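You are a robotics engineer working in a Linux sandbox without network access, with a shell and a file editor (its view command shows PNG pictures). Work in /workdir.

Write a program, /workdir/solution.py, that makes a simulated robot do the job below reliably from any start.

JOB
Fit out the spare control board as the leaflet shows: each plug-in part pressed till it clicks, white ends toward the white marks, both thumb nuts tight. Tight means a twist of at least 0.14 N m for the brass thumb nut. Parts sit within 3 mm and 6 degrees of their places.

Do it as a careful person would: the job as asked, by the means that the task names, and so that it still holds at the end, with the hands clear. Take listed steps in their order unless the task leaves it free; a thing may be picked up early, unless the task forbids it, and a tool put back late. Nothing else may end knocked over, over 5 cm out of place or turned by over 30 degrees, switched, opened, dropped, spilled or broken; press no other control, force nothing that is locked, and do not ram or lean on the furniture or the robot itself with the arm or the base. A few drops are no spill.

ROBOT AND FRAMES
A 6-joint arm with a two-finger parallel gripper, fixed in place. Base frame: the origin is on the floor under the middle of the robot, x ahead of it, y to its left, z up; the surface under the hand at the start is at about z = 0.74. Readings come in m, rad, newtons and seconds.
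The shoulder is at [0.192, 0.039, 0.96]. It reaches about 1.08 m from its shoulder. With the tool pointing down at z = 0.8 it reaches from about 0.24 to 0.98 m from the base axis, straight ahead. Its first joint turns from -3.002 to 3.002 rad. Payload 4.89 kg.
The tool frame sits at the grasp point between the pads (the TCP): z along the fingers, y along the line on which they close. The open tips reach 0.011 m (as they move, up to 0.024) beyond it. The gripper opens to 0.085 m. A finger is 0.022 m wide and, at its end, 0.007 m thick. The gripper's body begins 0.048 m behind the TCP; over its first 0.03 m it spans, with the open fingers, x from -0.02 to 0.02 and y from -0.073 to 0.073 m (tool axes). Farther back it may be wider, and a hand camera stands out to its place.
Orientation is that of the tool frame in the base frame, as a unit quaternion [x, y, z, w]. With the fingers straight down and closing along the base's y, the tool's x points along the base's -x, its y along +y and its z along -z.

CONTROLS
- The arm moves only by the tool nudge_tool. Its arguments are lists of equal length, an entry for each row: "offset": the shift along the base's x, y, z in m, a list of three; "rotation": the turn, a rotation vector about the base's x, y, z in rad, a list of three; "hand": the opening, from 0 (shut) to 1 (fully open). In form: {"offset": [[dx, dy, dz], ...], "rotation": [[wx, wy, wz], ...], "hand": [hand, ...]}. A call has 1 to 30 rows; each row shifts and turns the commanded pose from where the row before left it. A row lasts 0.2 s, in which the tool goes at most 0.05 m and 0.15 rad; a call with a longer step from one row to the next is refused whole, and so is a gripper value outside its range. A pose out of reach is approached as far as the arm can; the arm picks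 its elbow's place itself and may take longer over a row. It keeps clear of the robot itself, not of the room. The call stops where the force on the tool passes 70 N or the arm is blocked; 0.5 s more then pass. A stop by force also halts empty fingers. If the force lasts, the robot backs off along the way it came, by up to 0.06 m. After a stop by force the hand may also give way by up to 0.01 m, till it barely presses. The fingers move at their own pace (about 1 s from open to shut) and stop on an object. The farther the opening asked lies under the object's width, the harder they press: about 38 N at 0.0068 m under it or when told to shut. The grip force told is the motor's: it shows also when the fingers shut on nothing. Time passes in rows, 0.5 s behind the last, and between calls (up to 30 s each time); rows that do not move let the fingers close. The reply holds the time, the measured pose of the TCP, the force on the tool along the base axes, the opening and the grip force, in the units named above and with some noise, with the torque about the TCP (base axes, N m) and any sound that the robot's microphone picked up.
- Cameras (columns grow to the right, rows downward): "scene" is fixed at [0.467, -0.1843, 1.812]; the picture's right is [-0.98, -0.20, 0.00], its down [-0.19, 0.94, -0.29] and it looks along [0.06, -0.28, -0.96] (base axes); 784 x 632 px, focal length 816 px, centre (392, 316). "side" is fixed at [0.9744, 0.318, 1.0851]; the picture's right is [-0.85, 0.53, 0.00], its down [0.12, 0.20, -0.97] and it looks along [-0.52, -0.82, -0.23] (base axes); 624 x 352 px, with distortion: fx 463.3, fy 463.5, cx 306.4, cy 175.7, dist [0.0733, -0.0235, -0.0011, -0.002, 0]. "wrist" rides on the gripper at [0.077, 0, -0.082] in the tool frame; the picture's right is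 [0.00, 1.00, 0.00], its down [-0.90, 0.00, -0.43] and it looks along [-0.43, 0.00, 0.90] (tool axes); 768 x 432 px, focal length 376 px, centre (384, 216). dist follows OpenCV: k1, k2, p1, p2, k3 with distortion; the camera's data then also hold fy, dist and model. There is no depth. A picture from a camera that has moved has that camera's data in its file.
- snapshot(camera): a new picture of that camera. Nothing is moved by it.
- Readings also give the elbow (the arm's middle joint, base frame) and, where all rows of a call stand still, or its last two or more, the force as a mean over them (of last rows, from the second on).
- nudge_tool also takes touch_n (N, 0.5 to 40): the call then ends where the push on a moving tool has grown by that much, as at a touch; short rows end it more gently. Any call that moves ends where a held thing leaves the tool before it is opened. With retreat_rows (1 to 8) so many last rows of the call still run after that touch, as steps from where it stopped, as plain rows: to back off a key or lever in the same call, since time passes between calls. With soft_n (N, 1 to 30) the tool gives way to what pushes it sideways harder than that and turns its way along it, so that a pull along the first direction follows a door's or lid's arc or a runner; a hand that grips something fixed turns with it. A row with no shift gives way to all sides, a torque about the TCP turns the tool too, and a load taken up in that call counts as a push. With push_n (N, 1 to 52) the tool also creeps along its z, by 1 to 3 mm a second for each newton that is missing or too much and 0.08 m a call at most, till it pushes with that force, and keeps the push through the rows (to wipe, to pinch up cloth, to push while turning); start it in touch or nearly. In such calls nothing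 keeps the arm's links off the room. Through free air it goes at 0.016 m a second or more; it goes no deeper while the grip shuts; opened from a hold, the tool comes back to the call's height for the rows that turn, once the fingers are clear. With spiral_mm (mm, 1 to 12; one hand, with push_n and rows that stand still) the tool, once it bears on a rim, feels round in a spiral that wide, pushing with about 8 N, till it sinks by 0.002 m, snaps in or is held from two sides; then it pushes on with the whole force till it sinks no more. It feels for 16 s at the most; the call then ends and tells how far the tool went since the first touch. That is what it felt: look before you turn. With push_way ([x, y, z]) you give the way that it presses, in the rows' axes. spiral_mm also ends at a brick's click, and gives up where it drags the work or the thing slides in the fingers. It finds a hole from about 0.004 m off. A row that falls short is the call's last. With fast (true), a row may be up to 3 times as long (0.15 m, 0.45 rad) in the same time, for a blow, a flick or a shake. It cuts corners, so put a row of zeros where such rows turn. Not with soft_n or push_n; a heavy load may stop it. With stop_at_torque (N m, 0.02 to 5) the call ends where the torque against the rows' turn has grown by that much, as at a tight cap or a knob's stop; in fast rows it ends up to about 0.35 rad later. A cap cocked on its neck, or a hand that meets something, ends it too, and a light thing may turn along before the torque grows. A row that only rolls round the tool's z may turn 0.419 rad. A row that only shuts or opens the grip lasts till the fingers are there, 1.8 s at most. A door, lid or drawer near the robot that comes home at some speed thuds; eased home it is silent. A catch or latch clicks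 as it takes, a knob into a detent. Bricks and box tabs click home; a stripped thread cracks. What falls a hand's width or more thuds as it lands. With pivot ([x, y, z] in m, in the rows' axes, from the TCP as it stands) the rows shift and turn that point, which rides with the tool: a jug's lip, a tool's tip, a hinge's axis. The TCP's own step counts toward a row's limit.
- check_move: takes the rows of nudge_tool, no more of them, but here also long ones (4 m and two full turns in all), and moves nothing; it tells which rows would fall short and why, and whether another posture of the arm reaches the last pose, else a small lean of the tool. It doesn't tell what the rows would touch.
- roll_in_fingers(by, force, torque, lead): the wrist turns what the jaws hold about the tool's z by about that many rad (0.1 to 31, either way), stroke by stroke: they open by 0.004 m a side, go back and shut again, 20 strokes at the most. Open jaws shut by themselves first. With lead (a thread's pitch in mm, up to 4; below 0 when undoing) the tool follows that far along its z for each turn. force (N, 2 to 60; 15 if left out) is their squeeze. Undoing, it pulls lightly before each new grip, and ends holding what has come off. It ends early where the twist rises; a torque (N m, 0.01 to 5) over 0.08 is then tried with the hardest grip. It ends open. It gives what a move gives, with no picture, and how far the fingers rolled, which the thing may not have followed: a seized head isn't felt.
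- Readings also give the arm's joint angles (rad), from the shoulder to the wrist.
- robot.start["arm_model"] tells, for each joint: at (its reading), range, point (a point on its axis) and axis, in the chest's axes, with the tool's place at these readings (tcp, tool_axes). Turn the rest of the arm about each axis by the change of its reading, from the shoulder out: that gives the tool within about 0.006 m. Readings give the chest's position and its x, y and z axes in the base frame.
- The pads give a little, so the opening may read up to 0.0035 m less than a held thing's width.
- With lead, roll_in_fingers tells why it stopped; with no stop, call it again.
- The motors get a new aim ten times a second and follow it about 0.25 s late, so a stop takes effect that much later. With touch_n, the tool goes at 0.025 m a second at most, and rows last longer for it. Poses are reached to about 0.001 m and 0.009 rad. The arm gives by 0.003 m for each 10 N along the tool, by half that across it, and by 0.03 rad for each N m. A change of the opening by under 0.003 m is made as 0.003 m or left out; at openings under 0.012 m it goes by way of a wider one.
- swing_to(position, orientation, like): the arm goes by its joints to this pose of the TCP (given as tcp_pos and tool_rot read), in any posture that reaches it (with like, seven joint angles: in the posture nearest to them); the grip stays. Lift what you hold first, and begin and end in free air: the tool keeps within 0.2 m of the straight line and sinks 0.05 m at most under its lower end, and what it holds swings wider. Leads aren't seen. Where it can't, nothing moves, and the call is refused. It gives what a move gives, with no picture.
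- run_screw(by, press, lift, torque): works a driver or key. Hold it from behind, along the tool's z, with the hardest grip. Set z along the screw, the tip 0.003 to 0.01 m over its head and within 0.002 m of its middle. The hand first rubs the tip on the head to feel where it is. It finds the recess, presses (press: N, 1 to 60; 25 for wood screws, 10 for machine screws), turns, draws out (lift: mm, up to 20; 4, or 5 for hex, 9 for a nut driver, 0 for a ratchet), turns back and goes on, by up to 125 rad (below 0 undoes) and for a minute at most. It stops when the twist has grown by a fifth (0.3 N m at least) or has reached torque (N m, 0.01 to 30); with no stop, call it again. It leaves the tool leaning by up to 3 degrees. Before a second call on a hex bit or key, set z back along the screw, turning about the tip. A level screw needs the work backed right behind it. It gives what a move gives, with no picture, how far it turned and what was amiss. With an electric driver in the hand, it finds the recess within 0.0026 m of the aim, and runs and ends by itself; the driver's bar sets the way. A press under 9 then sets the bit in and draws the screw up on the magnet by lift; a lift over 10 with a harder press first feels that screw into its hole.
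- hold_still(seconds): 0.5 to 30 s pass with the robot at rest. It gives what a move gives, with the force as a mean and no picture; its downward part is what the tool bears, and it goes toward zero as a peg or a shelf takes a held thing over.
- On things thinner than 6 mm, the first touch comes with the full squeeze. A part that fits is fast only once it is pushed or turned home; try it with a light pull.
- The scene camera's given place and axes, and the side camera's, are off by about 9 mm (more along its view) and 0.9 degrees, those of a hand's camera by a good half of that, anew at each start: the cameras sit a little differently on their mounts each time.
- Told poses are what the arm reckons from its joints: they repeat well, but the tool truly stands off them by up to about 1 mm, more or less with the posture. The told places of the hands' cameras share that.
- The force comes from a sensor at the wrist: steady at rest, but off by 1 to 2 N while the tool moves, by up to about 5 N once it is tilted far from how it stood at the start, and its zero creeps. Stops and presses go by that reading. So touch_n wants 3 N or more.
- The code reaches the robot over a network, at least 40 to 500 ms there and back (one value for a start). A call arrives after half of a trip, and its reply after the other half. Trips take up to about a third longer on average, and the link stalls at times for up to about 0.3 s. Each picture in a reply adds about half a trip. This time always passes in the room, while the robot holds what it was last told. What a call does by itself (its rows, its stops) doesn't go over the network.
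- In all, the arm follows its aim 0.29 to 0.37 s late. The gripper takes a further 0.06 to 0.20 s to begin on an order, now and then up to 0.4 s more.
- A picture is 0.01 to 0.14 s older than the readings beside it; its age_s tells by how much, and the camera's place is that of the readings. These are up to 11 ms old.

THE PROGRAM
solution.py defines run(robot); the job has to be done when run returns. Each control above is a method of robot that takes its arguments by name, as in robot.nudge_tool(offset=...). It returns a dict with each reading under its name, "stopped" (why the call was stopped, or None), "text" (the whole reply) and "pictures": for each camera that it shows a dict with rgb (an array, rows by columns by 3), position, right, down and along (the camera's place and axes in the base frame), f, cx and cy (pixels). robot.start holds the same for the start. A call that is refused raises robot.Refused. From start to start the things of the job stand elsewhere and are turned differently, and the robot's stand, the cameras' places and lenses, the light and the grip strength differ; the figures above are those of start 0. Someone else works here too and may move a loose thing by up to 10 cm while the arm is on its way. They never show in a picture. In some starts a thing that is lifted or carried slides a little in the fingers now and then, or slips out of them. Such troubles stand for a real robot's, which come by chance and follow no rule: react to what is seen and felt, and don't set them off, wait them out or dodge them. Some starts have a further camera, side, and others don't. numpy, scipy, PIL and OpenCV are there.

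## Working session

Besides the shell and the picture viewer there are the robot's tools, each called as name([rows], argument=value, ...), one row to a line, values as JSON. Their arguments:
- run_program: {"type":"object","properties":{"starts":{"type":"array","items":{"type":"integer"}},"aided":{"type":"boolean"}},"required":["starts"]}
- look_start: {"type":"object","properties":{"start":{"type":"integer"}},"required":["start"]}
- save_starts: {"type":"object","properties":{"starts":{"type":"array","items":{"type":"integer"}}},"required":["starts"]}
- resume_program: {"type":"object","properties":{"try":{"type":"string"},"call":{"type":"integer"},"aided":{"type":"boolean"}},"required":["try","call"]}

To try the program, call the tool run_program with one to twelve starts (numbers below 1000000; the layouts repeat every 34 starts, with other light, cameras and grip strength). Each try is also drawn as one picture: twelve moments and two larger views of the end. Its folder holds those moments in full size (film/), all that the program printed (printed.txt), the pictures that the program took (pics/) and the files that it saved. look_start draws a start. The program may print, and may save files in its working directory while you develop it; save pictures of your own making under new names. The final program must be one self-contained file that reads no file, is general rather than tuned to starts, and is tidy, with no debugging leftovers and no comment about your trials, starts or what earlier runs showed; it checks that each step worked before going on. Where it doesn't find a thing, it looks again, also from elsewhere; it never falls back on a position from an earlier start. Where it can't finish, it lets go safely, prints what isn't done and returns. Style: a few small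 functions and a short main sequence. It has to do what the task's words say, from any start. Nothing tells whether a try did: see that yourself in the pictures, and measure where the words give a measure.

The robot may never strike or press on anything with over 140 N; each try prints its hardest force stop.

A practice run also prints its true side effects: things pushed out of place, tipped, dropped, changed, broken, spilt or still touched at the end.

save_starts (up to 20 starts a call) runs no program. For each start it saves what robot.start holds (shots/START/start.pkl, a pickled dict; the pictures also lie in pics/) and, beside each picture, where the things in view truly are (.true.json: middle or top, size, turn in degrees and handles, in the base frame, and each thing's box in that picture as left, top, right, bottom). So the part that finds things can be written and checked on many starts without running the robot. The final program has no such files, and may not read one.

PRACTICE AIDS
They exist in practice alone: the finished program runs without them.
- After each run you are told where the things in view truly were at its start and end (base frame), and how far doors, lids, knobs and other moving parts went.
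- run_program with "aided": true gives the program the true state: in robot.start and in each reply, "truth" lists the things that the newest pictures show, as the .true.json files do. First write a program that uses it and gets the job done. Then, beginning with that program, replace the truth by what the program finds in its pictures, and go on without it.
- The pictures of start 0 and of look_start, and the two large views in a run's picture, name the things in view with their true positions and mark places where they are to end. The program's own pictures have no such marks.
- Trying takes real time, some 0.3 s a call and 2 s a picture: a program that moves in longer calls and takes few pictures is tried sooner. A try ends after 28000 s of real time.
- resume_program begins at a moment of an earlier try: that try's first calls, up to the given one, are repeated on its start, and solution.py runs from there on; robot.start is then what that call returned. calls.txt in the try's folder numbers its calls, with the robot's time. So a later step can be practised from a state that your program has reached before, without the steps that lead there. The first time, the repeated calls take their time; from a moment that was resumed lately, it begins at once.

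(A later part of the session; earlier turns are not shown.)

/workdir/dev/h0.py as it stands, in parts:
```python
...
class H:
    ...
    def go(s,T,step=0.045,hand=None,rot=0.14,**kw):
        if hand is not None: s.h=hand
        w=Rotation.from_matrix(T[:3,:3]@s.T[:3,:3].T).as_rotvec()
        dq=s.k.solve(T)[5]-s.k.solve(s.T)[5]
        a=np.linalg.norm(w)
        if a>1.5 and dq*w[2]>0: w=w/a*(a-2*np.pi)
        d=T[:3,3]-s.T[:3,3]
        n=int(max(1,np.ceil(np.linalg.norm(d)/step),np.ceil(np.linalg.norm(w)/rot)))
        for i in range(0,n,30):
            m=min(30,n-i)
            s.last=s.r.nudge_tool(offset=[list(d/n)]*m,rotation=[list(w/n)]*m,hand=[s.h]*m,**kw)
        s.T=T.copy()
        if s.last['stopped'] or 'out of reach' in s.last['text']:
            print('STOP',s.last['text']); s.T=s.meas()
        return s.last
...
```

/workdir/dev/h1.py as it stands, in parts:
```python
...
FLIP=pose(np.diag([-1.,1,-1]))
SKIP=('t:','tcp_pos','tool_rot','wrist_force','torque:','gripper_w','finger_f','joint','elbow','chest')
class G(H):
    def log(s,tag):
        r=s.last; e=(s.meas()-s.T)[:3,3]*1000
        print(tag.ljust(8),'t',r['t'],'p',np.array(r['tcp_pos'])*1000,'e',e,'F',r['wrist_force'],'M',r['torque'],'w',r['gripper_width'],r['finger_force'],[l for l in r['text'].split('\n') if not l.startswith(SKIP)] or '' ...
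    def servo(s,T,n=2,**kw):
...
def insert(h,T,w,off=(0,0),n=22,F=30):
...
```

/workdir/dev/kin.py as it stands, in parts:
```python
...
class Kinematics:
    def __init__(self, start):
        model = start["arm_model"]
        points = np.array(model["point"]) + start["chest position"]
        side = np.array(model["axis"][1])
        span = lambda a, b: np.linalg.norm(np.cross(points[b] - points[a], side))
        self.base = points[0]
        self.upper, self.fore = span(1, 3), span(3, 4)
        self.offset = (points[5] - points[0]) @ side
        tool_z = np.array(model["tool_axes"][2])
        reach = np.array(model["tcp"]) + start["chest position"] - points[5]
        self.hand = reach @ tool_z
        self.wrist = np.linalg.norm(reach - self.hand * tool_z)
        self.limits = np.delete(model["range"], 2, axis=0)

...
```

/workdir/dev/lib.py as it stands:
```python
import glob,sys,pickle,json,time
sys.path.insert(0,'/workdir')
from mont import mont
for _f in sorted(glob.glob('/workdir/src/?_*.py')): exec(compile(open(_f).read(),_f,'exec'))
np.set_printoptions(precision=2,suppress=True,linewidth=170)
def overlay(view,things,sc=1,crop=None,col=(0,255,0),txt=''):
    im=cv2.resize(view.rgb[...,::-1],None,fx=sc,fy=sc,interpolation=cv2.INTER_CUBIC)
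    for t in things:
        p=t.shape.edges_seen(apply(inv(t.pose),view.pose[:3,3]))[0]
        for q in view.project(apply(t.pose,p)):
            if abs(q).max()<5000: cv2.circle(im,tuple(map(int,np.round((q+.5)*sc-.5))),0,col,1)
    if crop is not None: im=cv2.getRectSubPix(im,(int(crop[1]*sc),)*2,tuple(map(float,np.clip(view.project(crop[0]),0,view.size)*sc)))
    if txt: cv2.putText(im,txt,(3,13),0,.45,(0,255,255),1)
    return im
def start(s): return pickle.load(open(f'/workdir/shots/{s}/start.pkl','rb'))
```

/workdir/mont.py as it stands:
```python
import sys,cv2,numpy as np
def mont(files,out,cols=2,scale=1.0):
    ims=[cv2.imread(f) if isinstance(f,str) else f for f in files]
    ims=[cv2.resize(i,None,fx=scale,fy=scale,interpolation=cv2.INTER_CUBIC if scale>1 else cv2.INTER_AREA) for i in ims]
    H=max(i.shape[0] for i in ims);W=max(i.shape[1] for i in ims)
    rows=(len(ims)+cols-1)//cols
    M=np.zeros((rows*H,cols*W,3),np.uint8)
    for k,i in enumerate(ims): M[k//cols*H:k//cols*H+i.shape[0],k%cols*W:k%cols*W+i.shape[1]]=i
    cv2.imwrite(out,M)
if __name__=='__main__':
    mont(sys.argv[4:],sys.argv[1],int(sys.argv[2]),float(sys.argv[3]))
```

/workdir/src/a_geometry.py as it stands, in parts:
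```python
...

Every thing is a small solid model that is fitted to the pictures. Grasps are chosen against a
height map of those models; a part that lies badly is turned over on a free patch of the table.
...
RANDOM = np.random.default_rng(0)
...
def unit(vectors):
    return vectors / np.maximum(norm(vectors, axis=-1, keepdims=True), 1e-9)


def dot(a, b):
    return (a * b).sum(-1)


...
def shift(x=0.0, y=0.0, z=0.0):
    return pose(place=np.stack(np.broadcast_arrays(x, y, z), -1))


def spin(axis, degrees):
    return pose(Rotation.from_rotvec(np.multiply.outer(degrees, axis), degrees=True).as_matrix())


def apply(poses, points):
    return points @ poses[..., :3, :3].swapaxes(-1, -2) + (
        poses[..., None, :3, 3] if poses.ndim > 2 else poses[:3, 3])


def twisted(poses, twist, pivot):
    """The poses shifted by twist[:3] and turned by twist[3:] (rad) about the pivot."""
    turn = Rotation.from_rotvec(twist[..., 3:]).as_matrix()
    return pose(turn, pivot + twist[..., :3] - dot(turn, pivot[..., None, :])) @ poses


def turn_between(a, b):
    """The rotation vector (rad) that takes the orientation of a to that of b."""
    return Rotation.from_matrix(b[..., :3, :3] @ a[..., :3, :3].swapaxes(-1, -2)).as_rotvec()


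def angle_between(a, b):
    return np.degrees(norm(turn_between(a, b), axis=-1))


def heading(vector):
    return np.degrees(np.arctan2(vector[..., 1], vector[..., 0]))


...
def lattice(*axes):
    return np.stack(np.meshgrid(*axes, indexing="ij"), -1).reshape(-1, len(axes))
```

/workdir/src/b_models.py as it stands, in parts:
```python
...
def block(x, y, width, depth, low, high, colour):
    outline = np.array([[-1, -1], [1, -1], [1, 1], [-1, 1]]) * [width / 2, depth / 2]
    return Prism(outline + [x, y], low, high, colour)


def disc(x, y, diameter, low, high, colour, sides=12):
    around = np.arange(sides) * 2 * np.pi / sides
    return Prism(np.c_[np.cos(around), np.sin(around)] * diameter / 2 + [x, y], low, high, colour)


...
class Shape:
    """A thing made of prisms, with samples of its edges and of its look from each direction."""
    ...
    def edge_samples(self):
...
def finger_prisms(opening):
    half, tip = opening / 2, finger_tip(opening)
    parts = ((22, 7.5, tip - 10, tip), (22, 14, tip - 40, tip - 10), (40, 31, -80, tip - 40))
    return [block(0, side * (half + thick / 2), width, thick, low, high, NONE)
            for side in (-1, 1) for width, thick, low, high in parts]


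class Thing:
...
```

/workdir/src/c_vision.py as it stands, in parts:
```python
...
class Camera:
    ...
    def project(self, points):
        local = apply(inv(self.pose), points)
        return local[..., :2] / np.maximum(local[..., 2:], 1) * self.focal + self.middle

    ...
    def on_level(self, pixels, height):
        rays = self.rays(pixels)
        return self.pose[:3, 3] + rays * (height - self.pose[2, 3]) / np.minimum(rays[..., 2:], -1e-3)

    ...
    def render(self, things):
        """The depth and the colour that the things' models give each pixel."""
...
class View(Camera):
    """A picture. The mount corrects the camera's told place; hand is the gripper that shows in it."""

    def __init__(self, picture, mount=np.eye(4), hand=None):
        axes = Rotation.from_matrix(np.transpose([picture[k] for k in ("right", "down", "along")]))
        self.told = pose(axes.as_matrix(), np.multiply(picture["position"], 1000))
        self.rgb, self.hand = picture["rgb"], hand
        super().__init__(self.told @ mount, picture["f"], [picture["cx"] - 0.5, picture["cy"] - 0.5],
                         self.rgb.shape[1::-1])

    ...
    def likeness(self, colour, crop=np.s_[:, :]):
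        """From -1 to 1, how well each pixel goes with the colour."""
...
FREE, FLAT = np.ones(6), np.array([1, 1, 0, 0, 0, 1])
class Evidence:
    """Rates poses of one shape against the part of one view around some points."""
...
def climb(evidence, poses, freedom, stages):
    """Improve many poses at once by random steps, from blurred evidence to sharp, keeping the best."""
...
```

View /workdir/tmp/a.png

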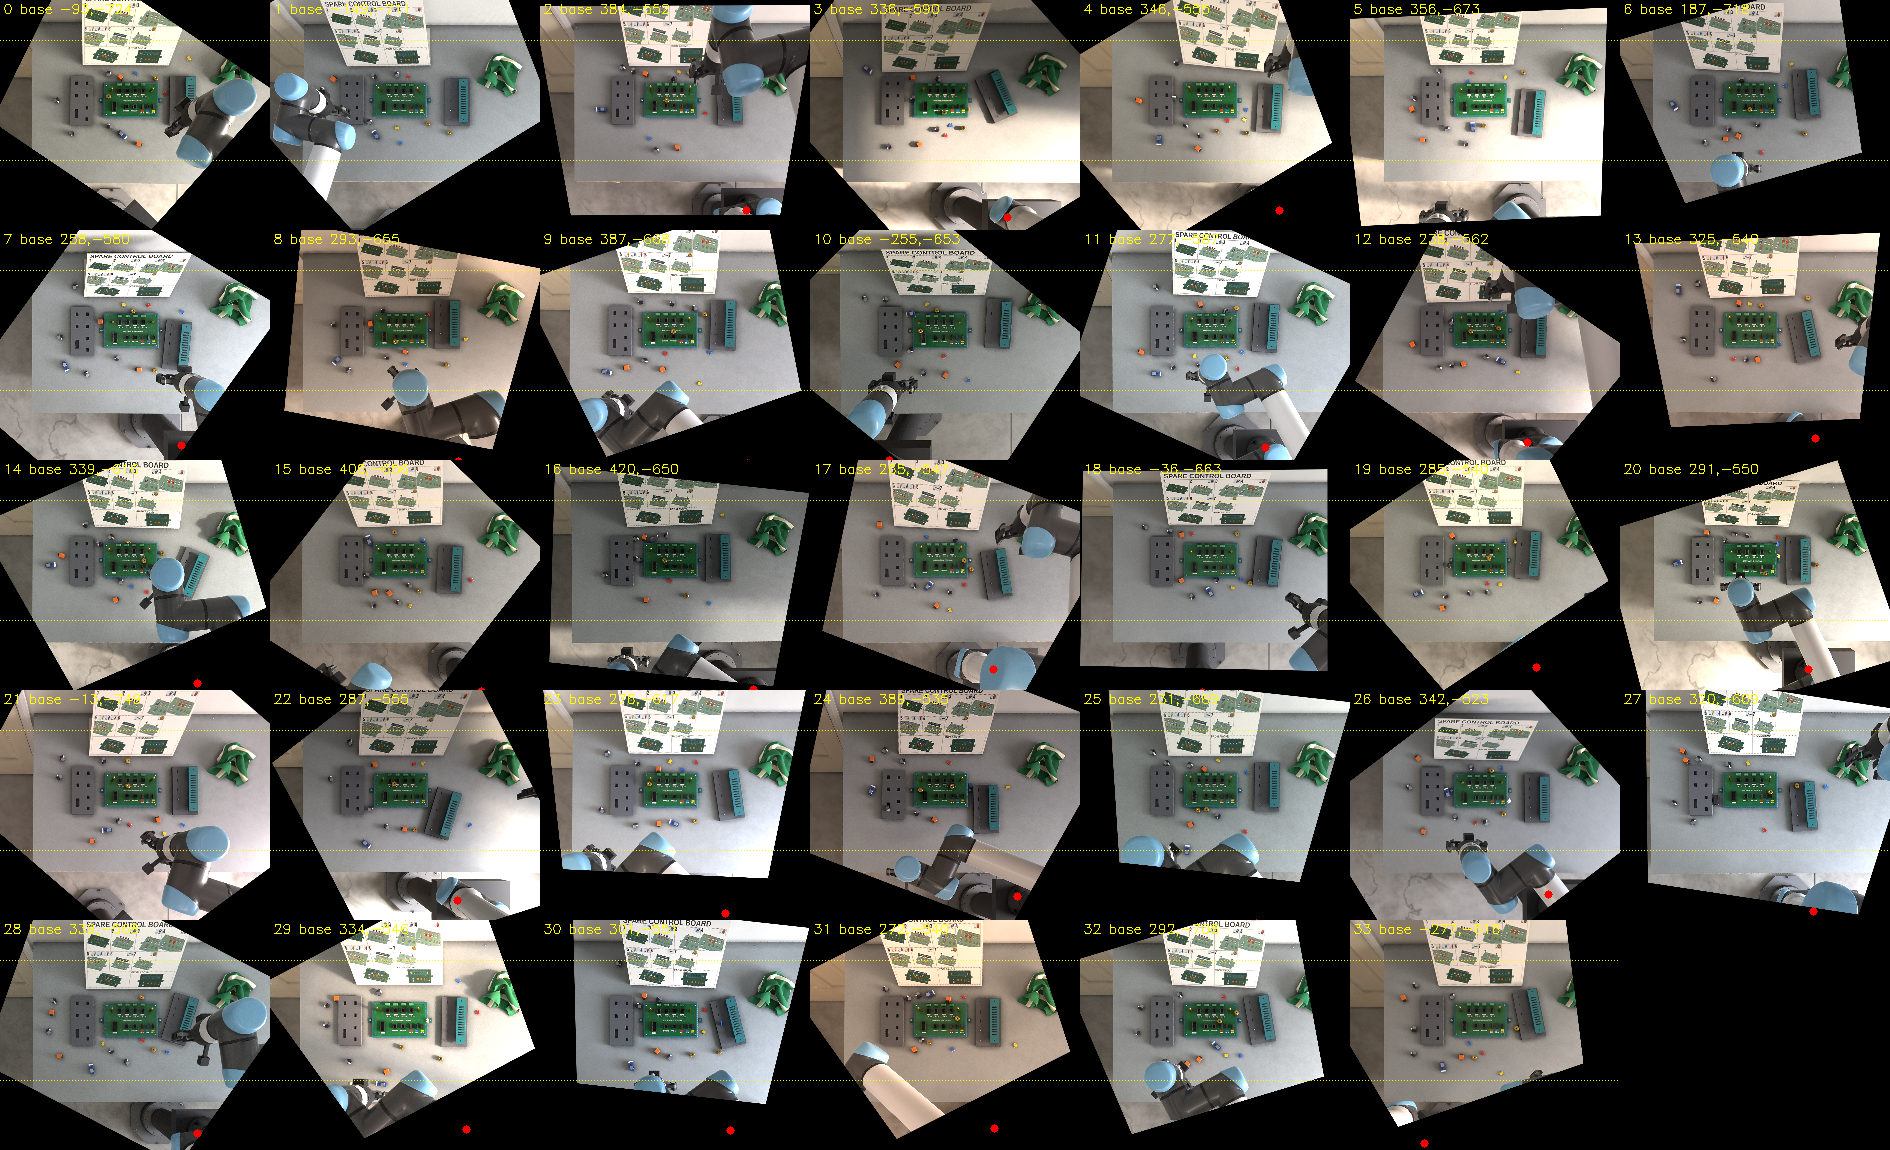

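```bash
cd /workdir/src; sed -i '/^TABLE = 740.0/d' a_geometry.py; cat > d_arm.py <<'E'


# ---------------------------------------------------------------- room for the hand

WALL = 380
OVERHEAD = Camera(shift(50, -50, 1e5) @ spin(X, 180), 1e5, [750, 550], [1500, 1100])


def hand_down(yaw, pitch=0.0):
    """The fingers pointing down; a positive pitch leans the hand with its camera on the high side."""
    return spin(Z, yaw) @ spin(Y, np.add(pitch, 180))


def lean(poses):
    return np.degrees(np.arccos(np.clip(-poses[..., 2, 2], -1, 1)))


@lru_cache(maxsize=None)
def hand_points(opening):
    """Points on the fingers, and coarser ones on the knuckles, the gripper's body and the camera."""
    prisms = finger_prisms(opening)
    body = [block(0, 0, 40, 146, -110, -65, NONE), block(62, 0, 70, 36, -125, -62, NONE)]
    body += [disc(0, 0, 80, z - 15, z, NONE, 16) for z in range(-78, -190, -30)]
    fingers = Shape(prisms[:2] + prisms[3:5], 2.6)
    coarse = Shape([prisms[2], prisms[5], *body], 14)
    return [np.float32(np.r_[shape.corners, shape.edge_samples[0]]) for shape in (fingers, coarse)]


class Ground:
    """The height map of some things on the bench."""

    def __init__(self, things):
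        self.height = np.maximum(OVERHEAD.pose[2, 3] - OVERHEAD.render(things)[0], 0).astype(np.float32)
        self.height[:int(OVERHEAD.project(Y * WALL)[1])] = 2000
        self.widened = {}

    def under(self, points, margin=0):
        """The greatest height within the margin of each point."""
        if margin not in self.widened:
            self.widened[margin] = cv2.dilate(self.height, np.ones((2 * margin + 1,) * 2))
        left, back = OVERHEAD.on_level(np.zeros(2) - 0.5, 0)[:2]
        u = np.clip(points[..., 0] - np.float32(left), 0, OVERHEAD.size[0] - 1).astype(np.int32)
        v = np.clip(np.float32(back) - points[..., 1], 0, OVERHEAD.size[1] - 1).astype(np.int32)
        return self.widened[margin][v, u]

    def gap(self, points, margin):
        return (points[..., 2] - self.under(points, margin)).min(-1)

    def room(self, poses, opening, margin):
        """How far the hand at each pose could sink before it comes too near to something."""
        fingers, body = hand_points(round(opening))
        poses = np.float32(poses)
        return np.minimum(self.gap(apply(poses, fingers), margin),
                          self.gap(apply(poses, body), margin + 6) - 4)


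# ---------------------------------------------------------------- the arm

class Arm:
    """The robot, with poses in the bench's frame."""

    def __init__(self, robot):
        self.robot, self.reply = robot, robot.start
        self.base = shift(z=-740)
        self.mount, self.aim, self.opening = np.eye(4), self.pose, 85
        model = robot.start["arm_model"]
        joints = np.add(model["point"], robot.start["chest position"]) * 1000
        side, along = np.array(model["axis"][1]), np.array(model["tool_axes"][2])
        hand = np.subtract(model["tcp"], model["point"][5]) * 1000
        self.shoulder, self.offset = joints[0], (joints[5] - joints[0]) @ side
        self.upper, self.fore = (norm(np.cross(joints[b] - joints[a], side)) for a, b in ((1, 3), (3, 4)))
        self.hand_length, self.wrist_length = hand @ along, norm(np.cross(hand, along))
        self.lens = inv(self.pose) @ View(robot.start["pictures"]["wrist"], self.base).told

    @property
    def pose(self):
        rotation = Rotation.from_quat(self.reply["tool_rot"]).as_matrix()
        return self.base @ pose(rotation, np.multiply(self.reply["tcp_pos"], 1000))

    @property
    def width(self):
        return self.reply["gripper_width"] * 1000

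    @property
    def force(self):
        return self.base[:3, :3] @ self.reply["wrist_force"]

    def posture(self, poses):
        """For tool poses: the joint angles (rad) and points along the forearm and the wrist."""
        local = inv(self.base) @ poses
        x, z = local[..., :3, 0], local[..., :3, 2]
        centre = local[..., :3, 3] - self.hand_length * z - self.shoulder
        radius = np.maximum(norm(centre[..., :2], axis=-1), self.offset)
        pan = np.radians(heading(centre)) - np.arcsin(self.offset / radius)
        out = np.stack([np.cos(pan), np.sin(pan), 0 * pan], -1)
        side = np.cross(Z, out)
        link = unit(np.cross(z, side))
        wrist = centre - self.wrist_length * link
        ahead, up = dot(wrist, out), wrist[..., 2]
        stretch = (ahead ** 2 + up ** 2 - self.upper ** 2 - self.fore ** 2) / (2 * self.upper * self.fore)
        elbow = np.arccos(np.clip(stretch, -1, 1))
        lift = np.arctan2(ahead, up) - np.arctan2(self.fore * np.sin(elbow), self.upper + self.fore * np.cos(elbow))
        angles = [pan, lift, elbow, lift + elbow + np.arctan2(link[..., 2], dot(link, out)),
                  np.arccos(np.clip(dot(z, side), -1, 1)), np.arctan2(dot(np.cross(x, link), z), -dot(link, x))]
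        points = np.stack([centre, wrist, wrist - self.offset * side], -2) + self.shoulder
        return np.stack(angles, -1), apply(self.base, points)

    def reaches(self, poses, ground):
        angles, points = self.posture(poses)
        within = (angles > [-2.9, -0.6, 0.25, -0.9, 0.4, -2.95]) & (angles < [2.9, 1.9, 2.7, 4.2, 2.75, 2.95])
        return within.all(-1) & (ground.gap(points, 60) > 75)

    def follow(self, poses, **options):
        """Go through the poses, a row for each; says whether nothing stopped the hand."""
        for first in range(0, len(poses), 30):
            rows = inv(self.base) @ np.array([self.aim, *poses[first:first + 30]])
            self.reply = self.robot.nudge_tool(
                offset=(np.diff(rows[:, :3, 3], axis=0) / 1000).tolist(),
                rotation=turn_between(rows[:-1], rows[1:]).tolist(),
                hand=[self.opening / 85] * (len(rows) - 1), **options)
            self.aim = self.base @ rows[-1]
            if self.reply["stopped"] or "out of reach" in self.reply["text"]:
                self.aim = self.pose
                return False
        return True

    def line(self, start, goal, step=45.0):
        count = int(max(norm((goal - start)[:3, 3]) / step, angle_between(start, goal) / 8)) + 1
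        share = np.arange(1, count + 1)[:, None] / count
        twist = np.r_[(goal - start)[:3, 3], turn_between(start, goal)]
        return list(twisted(start, share * twist, start[:3, 3]))

    def move(self, goal, step=45.0, **options):
        return self.follow(self.line(self.aim, goal, step), **options)

    def grip(self, opening):
        self.opening = float(np.clip(opening, 0, 85))
        self.follow([self.aim] * 2)

    def crossing(self, start, goal):
        """Poses that lead round the robot from start to goal and keep the last joint off its stops."""
        ends = np.array([start, goal])
        pan, roll = self.posture(ends)[0][:, [0, 5]].T
        tilts = unit(np.cross(ends[:, :3, 2], Z)) * np.radians(lean(ends))[:, None]
        yaws = heading(-(Rotation.from_rotvec(-tilts).as_matrix() @ ends[:, :3, :3])[:, :, 0])
        yaws[1] -= 360 * np.round((np.diff(yaws) - np.degrees(np.diff(pan - roll)))[0] / 360)
        pivot = apply(self.base, self.shoulder) * [1, 1, 0]
        spokes = ends[:, :3, 3] - pivot
        bearings = np.unwrap(np.radians(heading(spokes)))
        table = np.c_[norm(spokes[:, :2], axis=1), bearings, spokes[:, 2], yaws, tilts]
        length = max(norm(spokes[1] - spokes[0]) / 40,
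                     (abs(yaws[1] - yaws[0]) + np.degrees(norm(tilts[1] - tilts[0]))) / 8.4)
        while True:
            rows = np.linspace(*table, int(length) + 2)
            places = pivot + np.c_[rows[:, 0] * np.cos(rows[:, 1]), rows[:, 0] * np.sin(rows[:, 1]), rows[:, 2]]
            if norm(np.diff(places, axis=0), axis=1).max() < 48:
                return pose(Rotation.from_rotvec(rows[:, 4:]).as_matrix(), places) @ hand_down(rows[:, 3])
            length += 1

    def travel(self, goal, ground, headroom=20):
        """Rise, cross over and sink to the goal, as low as the ground allows."""
        start, best = self.aim, None
        for level in (0, 60, 80, 100, 125, 150, 190, 240, 300, 360):
            ends = [shift(z=max(level - end[2, 3], 0)) @ end for end in (start, goal)]
            across = self.crossing(*ends)
            room = ground.room(across, max(self.width, self.opening), 10).min()
            merit = min(room, headroom) - 30 * (~self.reaches(across, ground)).mean()
            if best is None or merit > best[0]:
                best = merit, across
            if merit >= headroom:
                break
        across = best[1]
        return self.follow(self.line(start, across[0], 25) + list(across[1:]) + self.line(across[-1], goal, 25) + [goal])

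    def look(self):
        hand = Thing(Shape(finger_prisms(self.width), 2), self.pose)
        return View(self.robot.snapshot(camera="wrist")["pictures"]["wrist"], self.base, self.mount, hand)
E
python - <<'E'
import re
s=open('c_vision.py').read()
s=s.replace("def __init__(self, picture, mount=np.eye(4), hand=None):","def __init__(self, picture, base, mount=np.eye(4), hand=None):")
s=s.replace('self.told = pose(axes','self.told = base @ pose(axes')
open('c_vision.py','w').write(s)
E
cat > e_look.py <<'E'


# ---------------------------------------------------------------- looking

def viewpoints(arm, ground, target, distance, pitches=range(-10, 61, 12)):
    """Hand poses from which the camera looks at the target, and the directions they see it from."""
    yaw, pitch = lattice(np.arange(0, 360, 15), pitches).T
    hands = hand_down(yaw, pitch)
    cameras = hands @ arm.lens @ arm.mount
    ways = -unit(cameras[:, :3, 2] - 0.1 * cameras[:, :3, 1])
    hands[:, :3, 3] = target + ways * distance - cameras[:, :3, 3]
    sight = target + ways[:, None] * np.arange(12, distance, 4)[:, None]
    usable = arm.reaches(hands, ground) & (ground.room(hands, 85, 10) > 15) & (ground.gap(sight, 0) > -4)
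    return hands[usable], ways[usable]


def effort(arm, poses):
    """Roughly the seconds that it takes to get to each pose."""
    return abs(arm.posture(poses)[0] - arm.posture(arm.aim)[0]).max(-1) * 1.5


def look_at(arm, ground, target, distance, earlier=(), slant=0):
    """A view of the target from about that slant, away from the directions of the earlier views."""
    for farther in (1, 1.15, 1.35, 1.7, 2.2):
        hands, ways = viewpoints(arm, ground, target, distance * farther)
        if len(hands):
            cost = abs(np.degrees(np.arccos(ways[:, 2])) - slant) + 3 * effort(arm, hands)
            for view in earlier:
                apart = np.degrees(np.arccos(np.clip(ways @ unit(view.pose[:3, 3] - target), -1, 1)))
                cost += 2 * np.maximum(1.6 * slant - apart, 0)
            arm.travel(hands[cost.argmin()], ground)
            break
    return arm.look()


def spots_of(view, colours, size):
    """Places on the table where the view shows a patch of the colours of about that size."""
    mask = np.float32(np.max([view.likeness(colour) for colour in colours], 0) > 0)
    rows, columns = np.nonzero(cv2.GaussianBlur(mask, (0, 0), size * view.focal / view.pose[2, 3]) > 0.5)
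    return view.on_level(np.c_[columns, rows], 12) * [1, 1, 0]


def find_flat(shape, views, seeds, backdrop=(), first=15):
    """The best pose of a large thing among those that the seeds lead to by sliding on the table."""
    around = apply(seeds, shape.centre[None])[:, 0]
    evidence = [Evidence(shape, view, around, backdrop) for view in views]
    stages = [(first, 6, 100), (7, 10, 20), (3, 10, 5), (1.5, 10, 1)]
    poses, scores = climb(evidence, seeds, FLAT, stages)
    return Thing(shape, poses[0]), scores[0]


def scatter(places, count=1500):
    return pose(place=places[RANDOM.integers(len(places), size=count)]) @ spin(Z, RANDOM.uniform(0, 360, count))
E
cat > ../dev/collect.py <<'E'
from lib import *
import cv2
def run(robot):
    t0=time.time(); arm=Arm(robot); shots=[]
    v=View(robot.start['pictures']['scene'],arm.base)
    board,sc=find_flat(BOARD,[v],scatter(spots_of(v,(GREEN,TEAL),30)))
    arm.base=inv(board.pose)@arm.base; arm.aim=arm.pose; board.pose=np.eye(4)
    ground=Ground([board,Thing(Shape([block(0,148,900,297,-2,0,NONE)],10),shift(y=140)@spin(X,63)),Thing(Shape([block(0,0,1400,1000,0,30,NONE),block(500,130,300,300,0,80,NONE)],10),np.eye(4))])
    truth={}
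    def look():
        r=robot.snapshot(camera='wrist'); p=dict(r['pictures']['wrist']); p['png']=cv2.imencode('.png',p.pop('rgb'))[1]
        shots.append(dict(p,tag=tag,hand=inv(arm.base)@arm.pose,width=arm.width))
        tr=r['truth']; tr=tr['things'] if isinstance(tr,dict) else tr
        for t in tr: truth[(t['name'],tuple(t['centre']))]=t
        shots[-1]['truth']=tr
        return View(r['pictures']['wrist'],arm.base)
    arm.look=look
    tag='cal'
    r0=heading(-apply(arm.base,arm.shoulder))
    for yaw,pitch,dist,op in ((0,25,260,85),(90,25,230,85),(180,25,260,85),(-90,25,230,85),(-90,55,200,40),(0,0,200,40),(90,55,200,20),(180,45,200,20)):
        hands,ways=viewpoints(arm,ground,np.array([0,0,12.]),dist,[pitch])
        if not len(hands): print('no view',yaw,pitch); continue
        arm.opening=op; H=hands[angle_between(hands,hand_down(90+yaw,pitch)).argmin()]
        if not arm.travel(H,ground): print('stop',arm.reply['text'][-200:])
        look()
    arm.opening=85; tag='survey'
    for x,y in ((-270,110),(-270,-170),(0,-200),(280,-170),(280,110),(0,120)):
        look_at(arm,ground,np.array([x,y,35.]),270)
    tr=robot.snapshot(camera='scene')['truth']; tr=tr['things'] if isinstance(tr,dict) else tr
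    for t in tr: truth[(t['name'],tuple(t['centre']))]=t
    ground=Ground([board,Thing(Shape([block(0,148,600,297,-2,0,NONE)],10),shift(y=150)@spin(X,63)),Thing(Shape([block(500,130,240,240,0,80,NONE)],10),np.eye(4))]+
       [Thing(Shape([block(0,0,*np.multiply(t['size'][:2],1000),0,t['foot_top_z'][1]*1000-740,NONE)],10),arm.base@shift(t['centre'][0]*1000,t['centre'][1]*1000,740)@spin(Z,t['yaw'])) for t in truth.values() if 'hood' in t['name'] or 'holder' in t['name']])
    parts=[t for t in truth.values() if max(t.get('size',[1]))<0.06]
    parts.sort(key=lambda t:heading(apply(arm.base,np.multiply(t['centre'],1000))))
    seen={}
    for t in parts:
        usual={'step':96,'proc':0,'oran':90,'bras':0}.get(t['name'][:4],87); k=t['name'][:4] if 'fuse' not in t['name'] else 'fuse'
        c=apply(arm.base,np.multiply(t['centre'],1000))
        odd=t['tilt']!=usual or t['foot_top_z'][0]>0.7415
        near=ground.under(c,22)>1
        if not odd and not near and seen.get(k,0)>=1: continue
        seen[k]=seen.get(k,0)+1
        tag=(t['name'],tuple(t['centre'])); c=c+Z*6; vs=[look_at(arm,ground,c,150)]
        for i in range(2): vs.append(look_at(arm,ground,c,150,vs[1:],33))
    pickle.dump(dict(shots=shots,base=arm.base,truth=list(truth.values()),lens=arm.lens),open('data.pkl','wb'))
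    print(len(shots),len(parts),'real',round(time.time()-t0))
E
cat > ../solution.py <<'E'
import sys; sys.path.insert(0,'/workdir/dev')
from collect import *
E
```

```text
(no output)
```

run_program(starts=[48], aided=true)

```text
start 48: the program ran to its end; ended at 109 s after 59 calls; force stops 0; side effects: none; picture: runs/010_start48/film.png
truly, at the start (base frame, m): vented hood middle [0.428, 0.389, 0.767], turned 22.0 degrees; stepper driver middle [0.226, 0.951, 0.748], turned 32.0 degrees; stepper driver middle [0.274, 0.816, 0.748], turned 178.0 degrees; stepper driver middle [0.208, 0.837, 0.748], turned 103.0 degrees; stepper driver middle [0.152, 0.627, 0.748], turned -118.0 degrees; processor module middle [-0.038, 0.931, 0.748], turned 54.0 degrees; orange relay middle [0.072, 0.581, 0.748], turned -21.0 degrees; orange relay middle [0.034, 0.928, 0.748], turned 120.0 degrees; red fuse middle [0.207, 0.498, 0.742], turned -46.0 degrees; blue fuse middle [0.173, 0.574, 0.742], turned -25.0 degrees; yellow fuse middle [0.315, 0.739, 0.751], turned 45.0 degrees; brass thumb nut middle [0.303, 0.616, 0.759], turned -84.0 degrees; brass thumb nut middle [0.394, 0.582, 0.747], turned -168.0 degrees; fuse and hood holder middle [0.417, 0.416, 0.756], turned -68.0 degrees; control board leaflet middle [0.468, 0.828, 0.873], turned -46.0 degrees; module holder middle [0.086, 0.836, 0.747], turned -45.0 degrees
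truly, at the end (base frame, m): vented hood middle [0.428, 0.389, 0.767], turned 22.0 degrees; stepper driver middle [0.226, 0.951, 0.748], turned 32.0 degrees; stepper driver middle [0.274, 0.816, 0.748], turned 178.0 degrees; stepper driver middle [0.208, 0.837, 0.748], turned 103.0 degrees; stepper driver middle [0.152, 0.627, 0.748], turned -118.0 degrees; processor module middle [-0.038, 0.931, 0.748], turned 54.0 degrees; orange relay middle [0.072, 0.581, 0.748], turned -21.0 degrees; orange relay middle [0.034, 0.928, 0.748], turned 120.0 degrees; red fuse middle [0.207, 0.498, 0.742], turned -46.0 degrees; blue fuse middle [0.173, 0.574, 0.742], turned -25.0 degrees; yellow fuse middle [0.315, 0.739, 0.751], turned 45.0 degrees; brass thumb nut middle [0.303, 0.616, 0.759], turned -84.0 degrees; brass thumb nut middle [0.394, 0.582, 0.747], turned -168.0 degrees; control board leaflet middle [0.468, 0.828, 0.873], turned -46.0 degrees; module holder middle [0.086, 0.836, 0.747], turned -45.0 degrees; fuse and hood holder middle [0.417, 0.416, 0.756], turned -68.0 degrees
truly, parts that move: light switch rocker turns from -7 (shut) to 7 (open) degrees: 7 at the start, 7 to 7 on the way, 7 at the end
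no view 0 25
no view 90 25
no view 180 25
no view -90 25
no view -90 55
no view 0 0
no view 90 55
no view 180 45
30 12 real 43
```

```bash
cd /workdir; sed -i 's/np.array(\[0,0,12.\]),dist/np.array([0,0,30.]),dist-18/' dev/collect.py; cat > solution.py <<'E'
import sys; sys.path.insert(0,'/workdir/dev')
from lib import *
def run(robot):
    arm=Arm(robot); ground=Ground([]); ground.height[:]=0; out=[]
    arm.travel(shift(550,0,200)@hand_down(0),ground)
    for i in range(500):
        r=RANDOM.uniform(250,1000); b=RANDOM.uniform(-0.5,0.5)
        T=shift(r*np.cos(b),r*np.sin(b),RANDOM.choice([25,40,120]))@spin(Z,RANDOM.uniform(0,360))@spin(Y,RANDOM.uniform(0,75))@hand_down(RANDOM.uniform(0,360))
        q,P=arm.posture(T)
        if q[2]<0.05 or P[:,2].min()<65 or abs(q[5])>3.02: continue
        C=arm.crossing(arm.aim,shift(z=200-T[2,3])@T); rows=inv(arm.base)@np.r_[C[:1],C[1::2],C[-1:],[T]]
        if len(rows)>30: continue
        res=robot.check_move(offset=(np.diff(rows[:,:3,3],axis=0)/1000).tolist(),rotation=turn_between(rows[:-1],rows[1:]).tolist(),hand=[0.3]*(len(rows)-1))
        out.append((T,q,bool(arm.reaches(T,ground)),len(rows)-1,res['text']))
    pickle.dump(out,open('chk.pkl','wb')); print(len(out))
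E
```

```text
(no output)
```

run_program(starts=[1])

```text
start 1: the program ran to its end; ended at 30 s after 408 calls; force stops 0; side effects: none; picture: runs/011_start1/film.png
truly, at the start (base frame, m): vented hood middle [0.798, -0.478, 0.767], turned 0.0 degrees; stepper driver middle [0.925, -0.028, 0.748], turned 63.0 degrees; stepper driver middle [0.856, 0.227, 0.748], turned -104.0 degrees; stepper driver middle [0.936, -0.144, 0.748], turned -151.0 degrees; stepper driver middle [0.696, -0.008, 0.748], turned -161.0 degrees; processor module middle [0.628, -0.04, 0.748], turned 123.0 degrees; orange relay middle [0.913, 0.175, 0.748], turned -39.0 degrees; orange relay middle [0.768, 0.182, 0.748], turned -61.0 degrees; red fuse middle [0.925, -0.198, 0.742], turned -167.0 degrees; blue fuse middle [0.588, -0.16, 0.742], turned -166.0 degrees; yellow fuse middle [0.669, -0.142, 0.742], turned -1.0 degrees; brass thumb nut middle [0.642, -0.406, 0.747], turned 149.0 degrees; brass thumb nut middle [0.688, -0.3, 0.747], turned 54.0 degrees; module holder middle [0.802, 0.08, 0.747], turned -90.0 degrees
truly, at the end (base frame, m): vented hood middle [0.798, -0.478, 0.767], turned 0.0 degrees; stepper driver middle [0.925, -0.028, 0.748], turned 63.0 degrees; stepper driver middle [0.856, 0.227, 0.748], turned -104.0 degrees; stepper driver middle [0.936, -0.144, 0.748], turned -151.0 degrees; stepper driver middle [0.696, -0.008, 0.748], turned -161.0 degrees; processor module middle [0.628, -0.04, 0.748], turned 123.0 degrees; orange relay middle [0.913, 0.175, 0.748], turned -39.0 degrees; orange relay middle [0.768, 0.182, 0.748], turned -61.0 degrees; red fuse middle [0.925, -0.198, 0.742], turned -167.0 degrees; blue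 fuse middle [0.588, -0.16, 0.742], turned -166.0 degrees; yellow fuse middle [0.669, -0.142, 0.742], turned -1.0 degrees; brass thumb nut middle [0.642, -0.406, 0.747], turned 149.0 degrees; brass thumb nut middle [0.688, -0.3, 0.747], turned 54.0 degrees; module holder middle [0.802, 0.08, 0.747], turned -90.0 degrees
407
```

```bash
cd /workdir; python - <<'E'
import pickle,glob,numpy as np,collections
np.set_printoptions(precision=2,suppress=True,linewidth=170)
o=pickle.load(open(sorted(glob.glob('runs/*/chk.pkl'))[-1],'rb'))
c=collections.Counter((x[2],x[4][:50]) for x in o); print(c.most_common(3))
good=c.most_common(1)[0][0][1]
n=0
for T,q,ok,k,t in o:
    if t[:14]!=good[:14] and n<45: n+=1; print(ok,T[:3,3].round(),T[:3,2],q,k,t[:130].replace('\n',' '))
Q=np.array([x[1] for x in o if x[4][:14]==good[:14]]); print(len(Q),Q.min(0),Q.max(0))
E
```

```text
[((True, 'every row is in reach'), 318), ((False, 'every row is in reach'), 36), ((False, 'would fall short: row 8 (row 8: the arm would meet'), 4)]
True [ 709. -166.   25.] [-0.87 -0.09 -0.48] [-0.32  1.43  0.28  0.68  1.94  0.33] 8 would fall short: row 6, 7, 8 (row 6: joint 3 at its end (1 is at the shoulder); short by 0.009 m and 0.035 rad; another posture o
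False [236.  88.  40.] [ 0.03  0.23 -0.97] [-0.69 -0.86  2.99  2.01  1.38  1.85] 12 would fall short: row 10, 11, 12 (row 10: the arm would meet the robot's body; short by 0.023 m and 0.192 rad; no clear posture re
False [ 859. -398.  120.] [-0.05  0.07 -1.  ] [-0.62  1.32  0.13  1.37  1.54 -1.79] 9 would fall short: row 7, 8, 9 (row 7: joint 3 at its end (1 is at the shoulder); short by 0.02 m and 0.035 rad; another posture of
False [534. -38. 120.] [ 0.96 -0.07 -0.29] [-0.67  1.04  2.63  4.89  1.   -1.93] 13 would fall short: row 13 (row 13: joint 4 at its end (1 is at the shoulder); short by 0.037 m and 0.0 rad; another posture of the 
False [281. 147.  40.] [ 0.01  0.   -1.  ] [ 0.05 -0.05  2.81  2.76  1.57 -2.11] 10 would fall short: row 10 (row 10: the arm would meet the robot's body; short by 0.024 m and 0.0 rad; no clear posture reaches the 
False [282.  98. 120.] [ 0.3  -0.28 -0.91] [ 0.19 -0.45  2.85  2.66  1.91 -2.21] 12 would fall short: row 12 (row 12: the arm would meet the robot's body; short by 0.038 m and 0.0 rad; no clear posture reaches the 
False [330. -16.  25.] [ 0.24 -0.18 -0.95] [-0.54  0.46  2.98  3.75  1.61 -1.45] 7 would fall short: row 7 (row 7: the arm would meet the robot's body; short by 0.131 m and 0.0 rad; another posture of the arm reac
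True [ 716. -104.   25.] [-0.13 -0.84 -0.53] [-0.05  0.93  1.55  2.32  2.58 -2.45] 14 would fall short: row 13, 14 (row 13: the arm would meet the robot's body; short by 0.007 m and 0.105 rad; no clear posture reache
True [260. -17.  25.] [-0.06  0.72 -0.69] [-1.22  0.17  2.69  2.07  1.37 -1.84] 7 would fall short: row 6, 7 (row 6: the arm would meet the robot's body; short by 0.029 m and 0.105 rad; another posture of the arm
False [ 348. -108.  120.] [ 0.57 -0.26 -0.78] [-1.31 -0.84  3.07  2.69  1.07  1.16] 13 would fall short: row 10, 11, 12, 13 (row 10: the arm would meet the robot's body; short by 0.015 m and 0.175 rad; no clear postur
False [408. -59.  40.] [ 0.19 -0.92 -0.35] [0.09 0.94 2.52 3.74 2.77 1.79] 13 would fall short: row 11, 12, 13 (row 11: the arm would meet the robot's body; short by 0.006 m and 0.087 rad; another posture of 
False [248.  56. 120.] [ 0.34  0.68 -0.65] [-1.87 -1.12  2.82  0.85  1.45  2.07] 19 would fall short: row 14, 15, 16, 17, 18, 19 (row 14: the arm would meet the robot's body; short by 0.011 m and 0.14 rad; no clear
True [918.   9.  25.] [-0.17 -0.24 -0.96] [-0.07  1.27  0.48  1.6   1.82  2.41] 12 would fall short: row 10, 11 (row 10: joint 3 at its end (1 is at the shoulder); short by 0.005 m and 0.017 rad; another posture o
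False [342.  86.  25.] [ 0.41 -0.08 -0.91] [-0.17  0.76  2.98  4.16  1.58 -1.45] 8 would fall short: row 8 (row 8: the arm would meet the robot's body; short by 0.153 m and 0.0 rad; another posture of the arm reac
False [309.  49.  40.] [ 0.19 -0.2  -0.96] [-0.19  0.13  2.94  3.3   1.73  1.16] 8 would fall short: row 8 (row 8: the arm would meet the robot's body; short by 0.101 m and 0.0 rad; another posture of the arm reac
True [680. -51.  40.] [ 0.01 -0.88 -0.47] [0.04 0.86 1.74 2.55 2.65 0.73] 8 would fall short: row 7, 8 (row 7: the arm would meet the robot's body; short by 0.013 m and 0.105 rad; no clear posture reaches t
True [ 887. -249.   25.] [-0.23 -0.05 -0.97] [-0.41  1.36  0.29  1.45  1.71  0.82] 8 would fall short: row 6, 7, 8 (row 6: joint 3 at its end (1 is at the shoulder); short by 0.022 m and 0.052 rad; another posture o
True [590. 242. 120.] [ 0.6  -0.66 -0.45] [0.56 0.69 1.99 3.   2.65 1.18] 9 would fall short: row 8, 9 (row 8: the arm would meet the robot's body; short by 0.019 m and 0.105 rad; no clear posture reaches t
False [314. -16.  40.] [ 0.89  0.16 -0.44] [-2.51 -2.09  3.05 -0.11  1.16 -0.92] 13 would fall short: row 7, 8, 9, 10, 11, 12, 13 (row 7: the arm would meet the robot's body; short by 0.009 m and 0.087 rad; no clea
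True [245. -86.  40.] [ 0.34  0.72 -0.6 ] [-1.69  0.17  2.68  1.95  1.32  2.2 ] 19 would fall short: row 19 (row 19: the arm would meet the robot's body; short by 0.155 m and 0.0 rad; another posture of the arm re
True [ 754. -337.   25.] [-0.71 -0.56 -0.44] [-0.38  1.46  0.28  0.94  2.46 -2.89] 16 would fall short: row 15 (row 15: joint 3 at its end (1 is at the shoulder); short by 0.007 m and 0.035 rad; another posture of th
False [254. 127.  25.] [ 0.03  0.64 -0.77] [-0.93 -0.15  3.    2.27  1.15  1.69] 14 would fall short: row 12, 13, 14 (row 12: the arm would meet the robot's body; short by 0.013 m and 0.122 rad; no clear posture re
False [328. 126.  40.] [ 0.82  0.1  -0.56] [-0.6  -3.79  2.82 -0.14  1.    1.  ] 10 would fall short: row 6, 7, 8, 9, 10 (row 6: the arm would meet the robot's body; short by 0.01 m and 0.07 rad; no clear posture r
False [294.  30.  25.] [-0.04 -0.05 -1.  ] [-0.39  0.    2.86  2.84  1.64 -0.25] 6 would fall short: row 6 (row 6: the arm would meet the robot's body; short by 0.06 m and 0.0 rad; no clear posture reaches the las
False [248. -86. 120.] [ 0.08  0.07 -0.99] [-1.3  -0.87  2.78  1.86  1.47 -2.85] 8 would fall short: row 8 (row 8: the arm would meet the robot's body; short by 0.046 m and 0.0 rad; no clear posture reaches the la
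False [328.  30.  25.] [ 0.75  0.17 -0.64] [-1.7  -2.69  2.93 -0.16  0.76  2.87] 22 would fall short: row 15, 16, 17, 18, 19, 20, 21, 22 (row 15: the arm would meet the robot's body; short by 0.014 m and 0.297 rad;
False [ 324. -144.  120.] [ 0.38 -0.1  -0.92] [-1.31 -0.6   2.86  2.47  1.22  2.11] 15 would fall short: row 15 (row 15: the arm would meet the robot's body; short by 0.043 m and 0.0 rad; no clear posture reaches the 
False [278.  35. 120.] [ 0.63 -0.53 -0.57] [ 0.32  1.55  3.09  5.28  2.34 -2.  ] 13 would fall short: row 8, 9, 10, 11, 12, 13 (row 8: the arm would meet the robot's body; short by 0.005 m and 0.035 rad; no clear p
True [910. 356.  40.] [ 0.05 -0.01 -1.  ] [ 0.26  1.33  0.36  1.73  1.59 -1.13] 9 would fall short: row 7, 8 (row 7: joint 3 at its end (1 is at the shoulder); short by 0.017 m and 0.035 rad; another posture of t
False [247. -78. 120.] [ 0.15  0.08 -0.99] [-1.42 -1.04  2.79  1.7   1.41  1.21] 12 would fall short: row 10, 11, 12 (row 10: the arm would meet the robot's body; short by 0.018 m and 0.157 rad; no clear posture re
False [ 441. -211.   40.] [ 0.69 -0.36 -0.63] [-1.1   1.02  2.73  4.53  1.1   0.93] 12 would fall short: row 12 (row 12: the arm would meet the robot's body; short by 0.16 m and 0.0 rad; no clear posture reaches the l
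True [ 301. -105.   40.] [ 0.62  0.72 -0.32] [-1.73  0.46  2.6   1.86  1.05 -2.09] 7 would fall short: row 7 (row 7: the arm would meet the robot's body; short by 0.16 m and 0.017 rad; no clear posture reaches the l
False [252. -49. 120.] [ 0.45 -0.09 -0.89] [-1.88 -1.87  2.76  0.85  1.1  -1.84] 6 would fall short: row 4, 5, 6 (row 4: the arm would meet the robot's body; short by 0.022 m and 0.035 rad; no clear posture reache
False [332. -27.  40.] [ 0.32  0.   -0.95] [-0.89  0.16  3.04  3.4   1.32  0.23] 7 would fall short: row 7 (row 7: the arm would meet the robot's body; short by 0.121 m and 0.0 rad; another posture of the arm reac
False [ 290. -144.   25.] [ 0.61 -0.25 -0.75] [-2.36 -2.49  2.92  0.11  0.91 -0.65] 11 would fall short: row 8, 9, 10, 11 (row 8: the arm would meet the robot's body; short by 0.02 m and 0.14 rad; no clear posture rea
False [235. 126.  25.] [ 0.16 -0.54 -0.82] [0.61 0.24 2.75 2.78 2.14 1.66] 8 would fall short: row 6, 7, 8 (row 6: the arm would meet the robot's body; short by 0.014 m and 0.052 rad; no clear posture reache
False [279.  81.  40.] [ 0.02 -0.04 -1.  ] [-0.22 -0.15  2.89  2.78  1.6  -2.14] 9 would fall short: row 9 (row 9: the arm would meet the robot's body; short by 0.068 m and 0.0 rad; another posture of the arm reac
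True [931. -85. 120.] [-0.09  0.06 -0.99] [-0.26  1.21  0.35  1.46  1.54  0.38] 7 would fall short: row 6 (row 6: joint 3 at its end (1 is at the shoulder); short by 0.005 m and 0.0 rad; another posture of the ar
False [313.  78.  40.] [-0.01  0.31 -0.95] [-0.54 -0.11  2.81  2.52  1.31  2.54] 14 would fall short: row 14 (row 14: the arm would meet the robot's body; short by 0.028 m and 0.0 rad; no clear posture reaches the 
False [ 239. -120.   40.] [ 0.06  0.02 -1.  ] [-1.36 -0.34  2.95  2.61  1.5  -2.66] 7 would fall short: row 7 (row 7: the arm would meet the robot's body; short by 0.085 m and 0.0 rad; another posture of the arm reac
False [ 298. -124.  120.] [ 0.63 -0.44 -0.65] [-1.77 -2.52  2.93  0.85  0.79 -2.99] 10 would fall short: row 6, 7, 8, 9, 10 (row 6: the arm would meet the robot's body; short by 0.005 m and 0.035 rad; no clear posture
False [317.  60. 120.] [ 0.47  0.6  -0.64] [-1.47 -0.97  2.85  1.17  1.01  0.25] 12 would fall short: row 10, 11, 12 (row 10: the arm would meet the robot's body; short by 0.026 m and 0.227 rad; no clear posture re
False [ 890. -170.   40.] [-0.35 -0.66 -0.67] [-0.16  1.45  0.21  1.31  2.35  0.12] 7 would fall short: row 6, 7 (row 6: joint 3 at its end (1 is at the shoulder); short by 0.012 m and 0.017 rad; another posture of t
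False [398.  18.  40.] [ 0.4  -0.21 -0.89] [-0.28  0.49  2.85  3.8   1.66  0.9 ] 8 would fall short: row 8 (row 8: the arm would meet the robot's body; short by 0.095 m and 0.0 rad; no clear posture reaches the la
False [342.   0.  40.] [ 0.43 -0.17 -0.89] [-0.59  1.43  3.1   5.    1.47 -1.36] 7 would fall short: row 5, 6, 7 (row 5: the arm would meet the robot's body; short by 0.004 m and 0.017 rad; no clear posture reache
354 [-1.29 -0.51  0.4   0.57  0.36 -3.02] [0.64 1.38 2.77 4.48 2.78 3.02]
```

```bash
cd /workdir; python - <<'E'
s=open('src/d_arm.py').read()
s=s.replace("""(angles > [-2.9, -0.6, 0.25, -0.9, 0.4, -2.95]) & (angles < [2.9, 1.9, 2.7, 4.2, 2.75, 2.95])
        return within.all(-1) & (ground.gap(points, 60) > 75)""","""(angles > [-2.9, -0.5, 0.22, 0, 0.45, -2.95]) & (angles < [2.9, 1.9, 2.65, 4.3, 2.45, 2.95])
        off_stand = norm((poses - self.base)[..., :2, 3], axis=-1) > 330
        return within.all(-1) & off_stand & (ground.gap(points, 60) > 75)""")
open('src/d_arm.py','w').write(s)
E
cat > solution.py <<'E'
import sys; sys.path.insert(0,'/workdir/dev')
from collect import *
E
```

```text
(no output)
```

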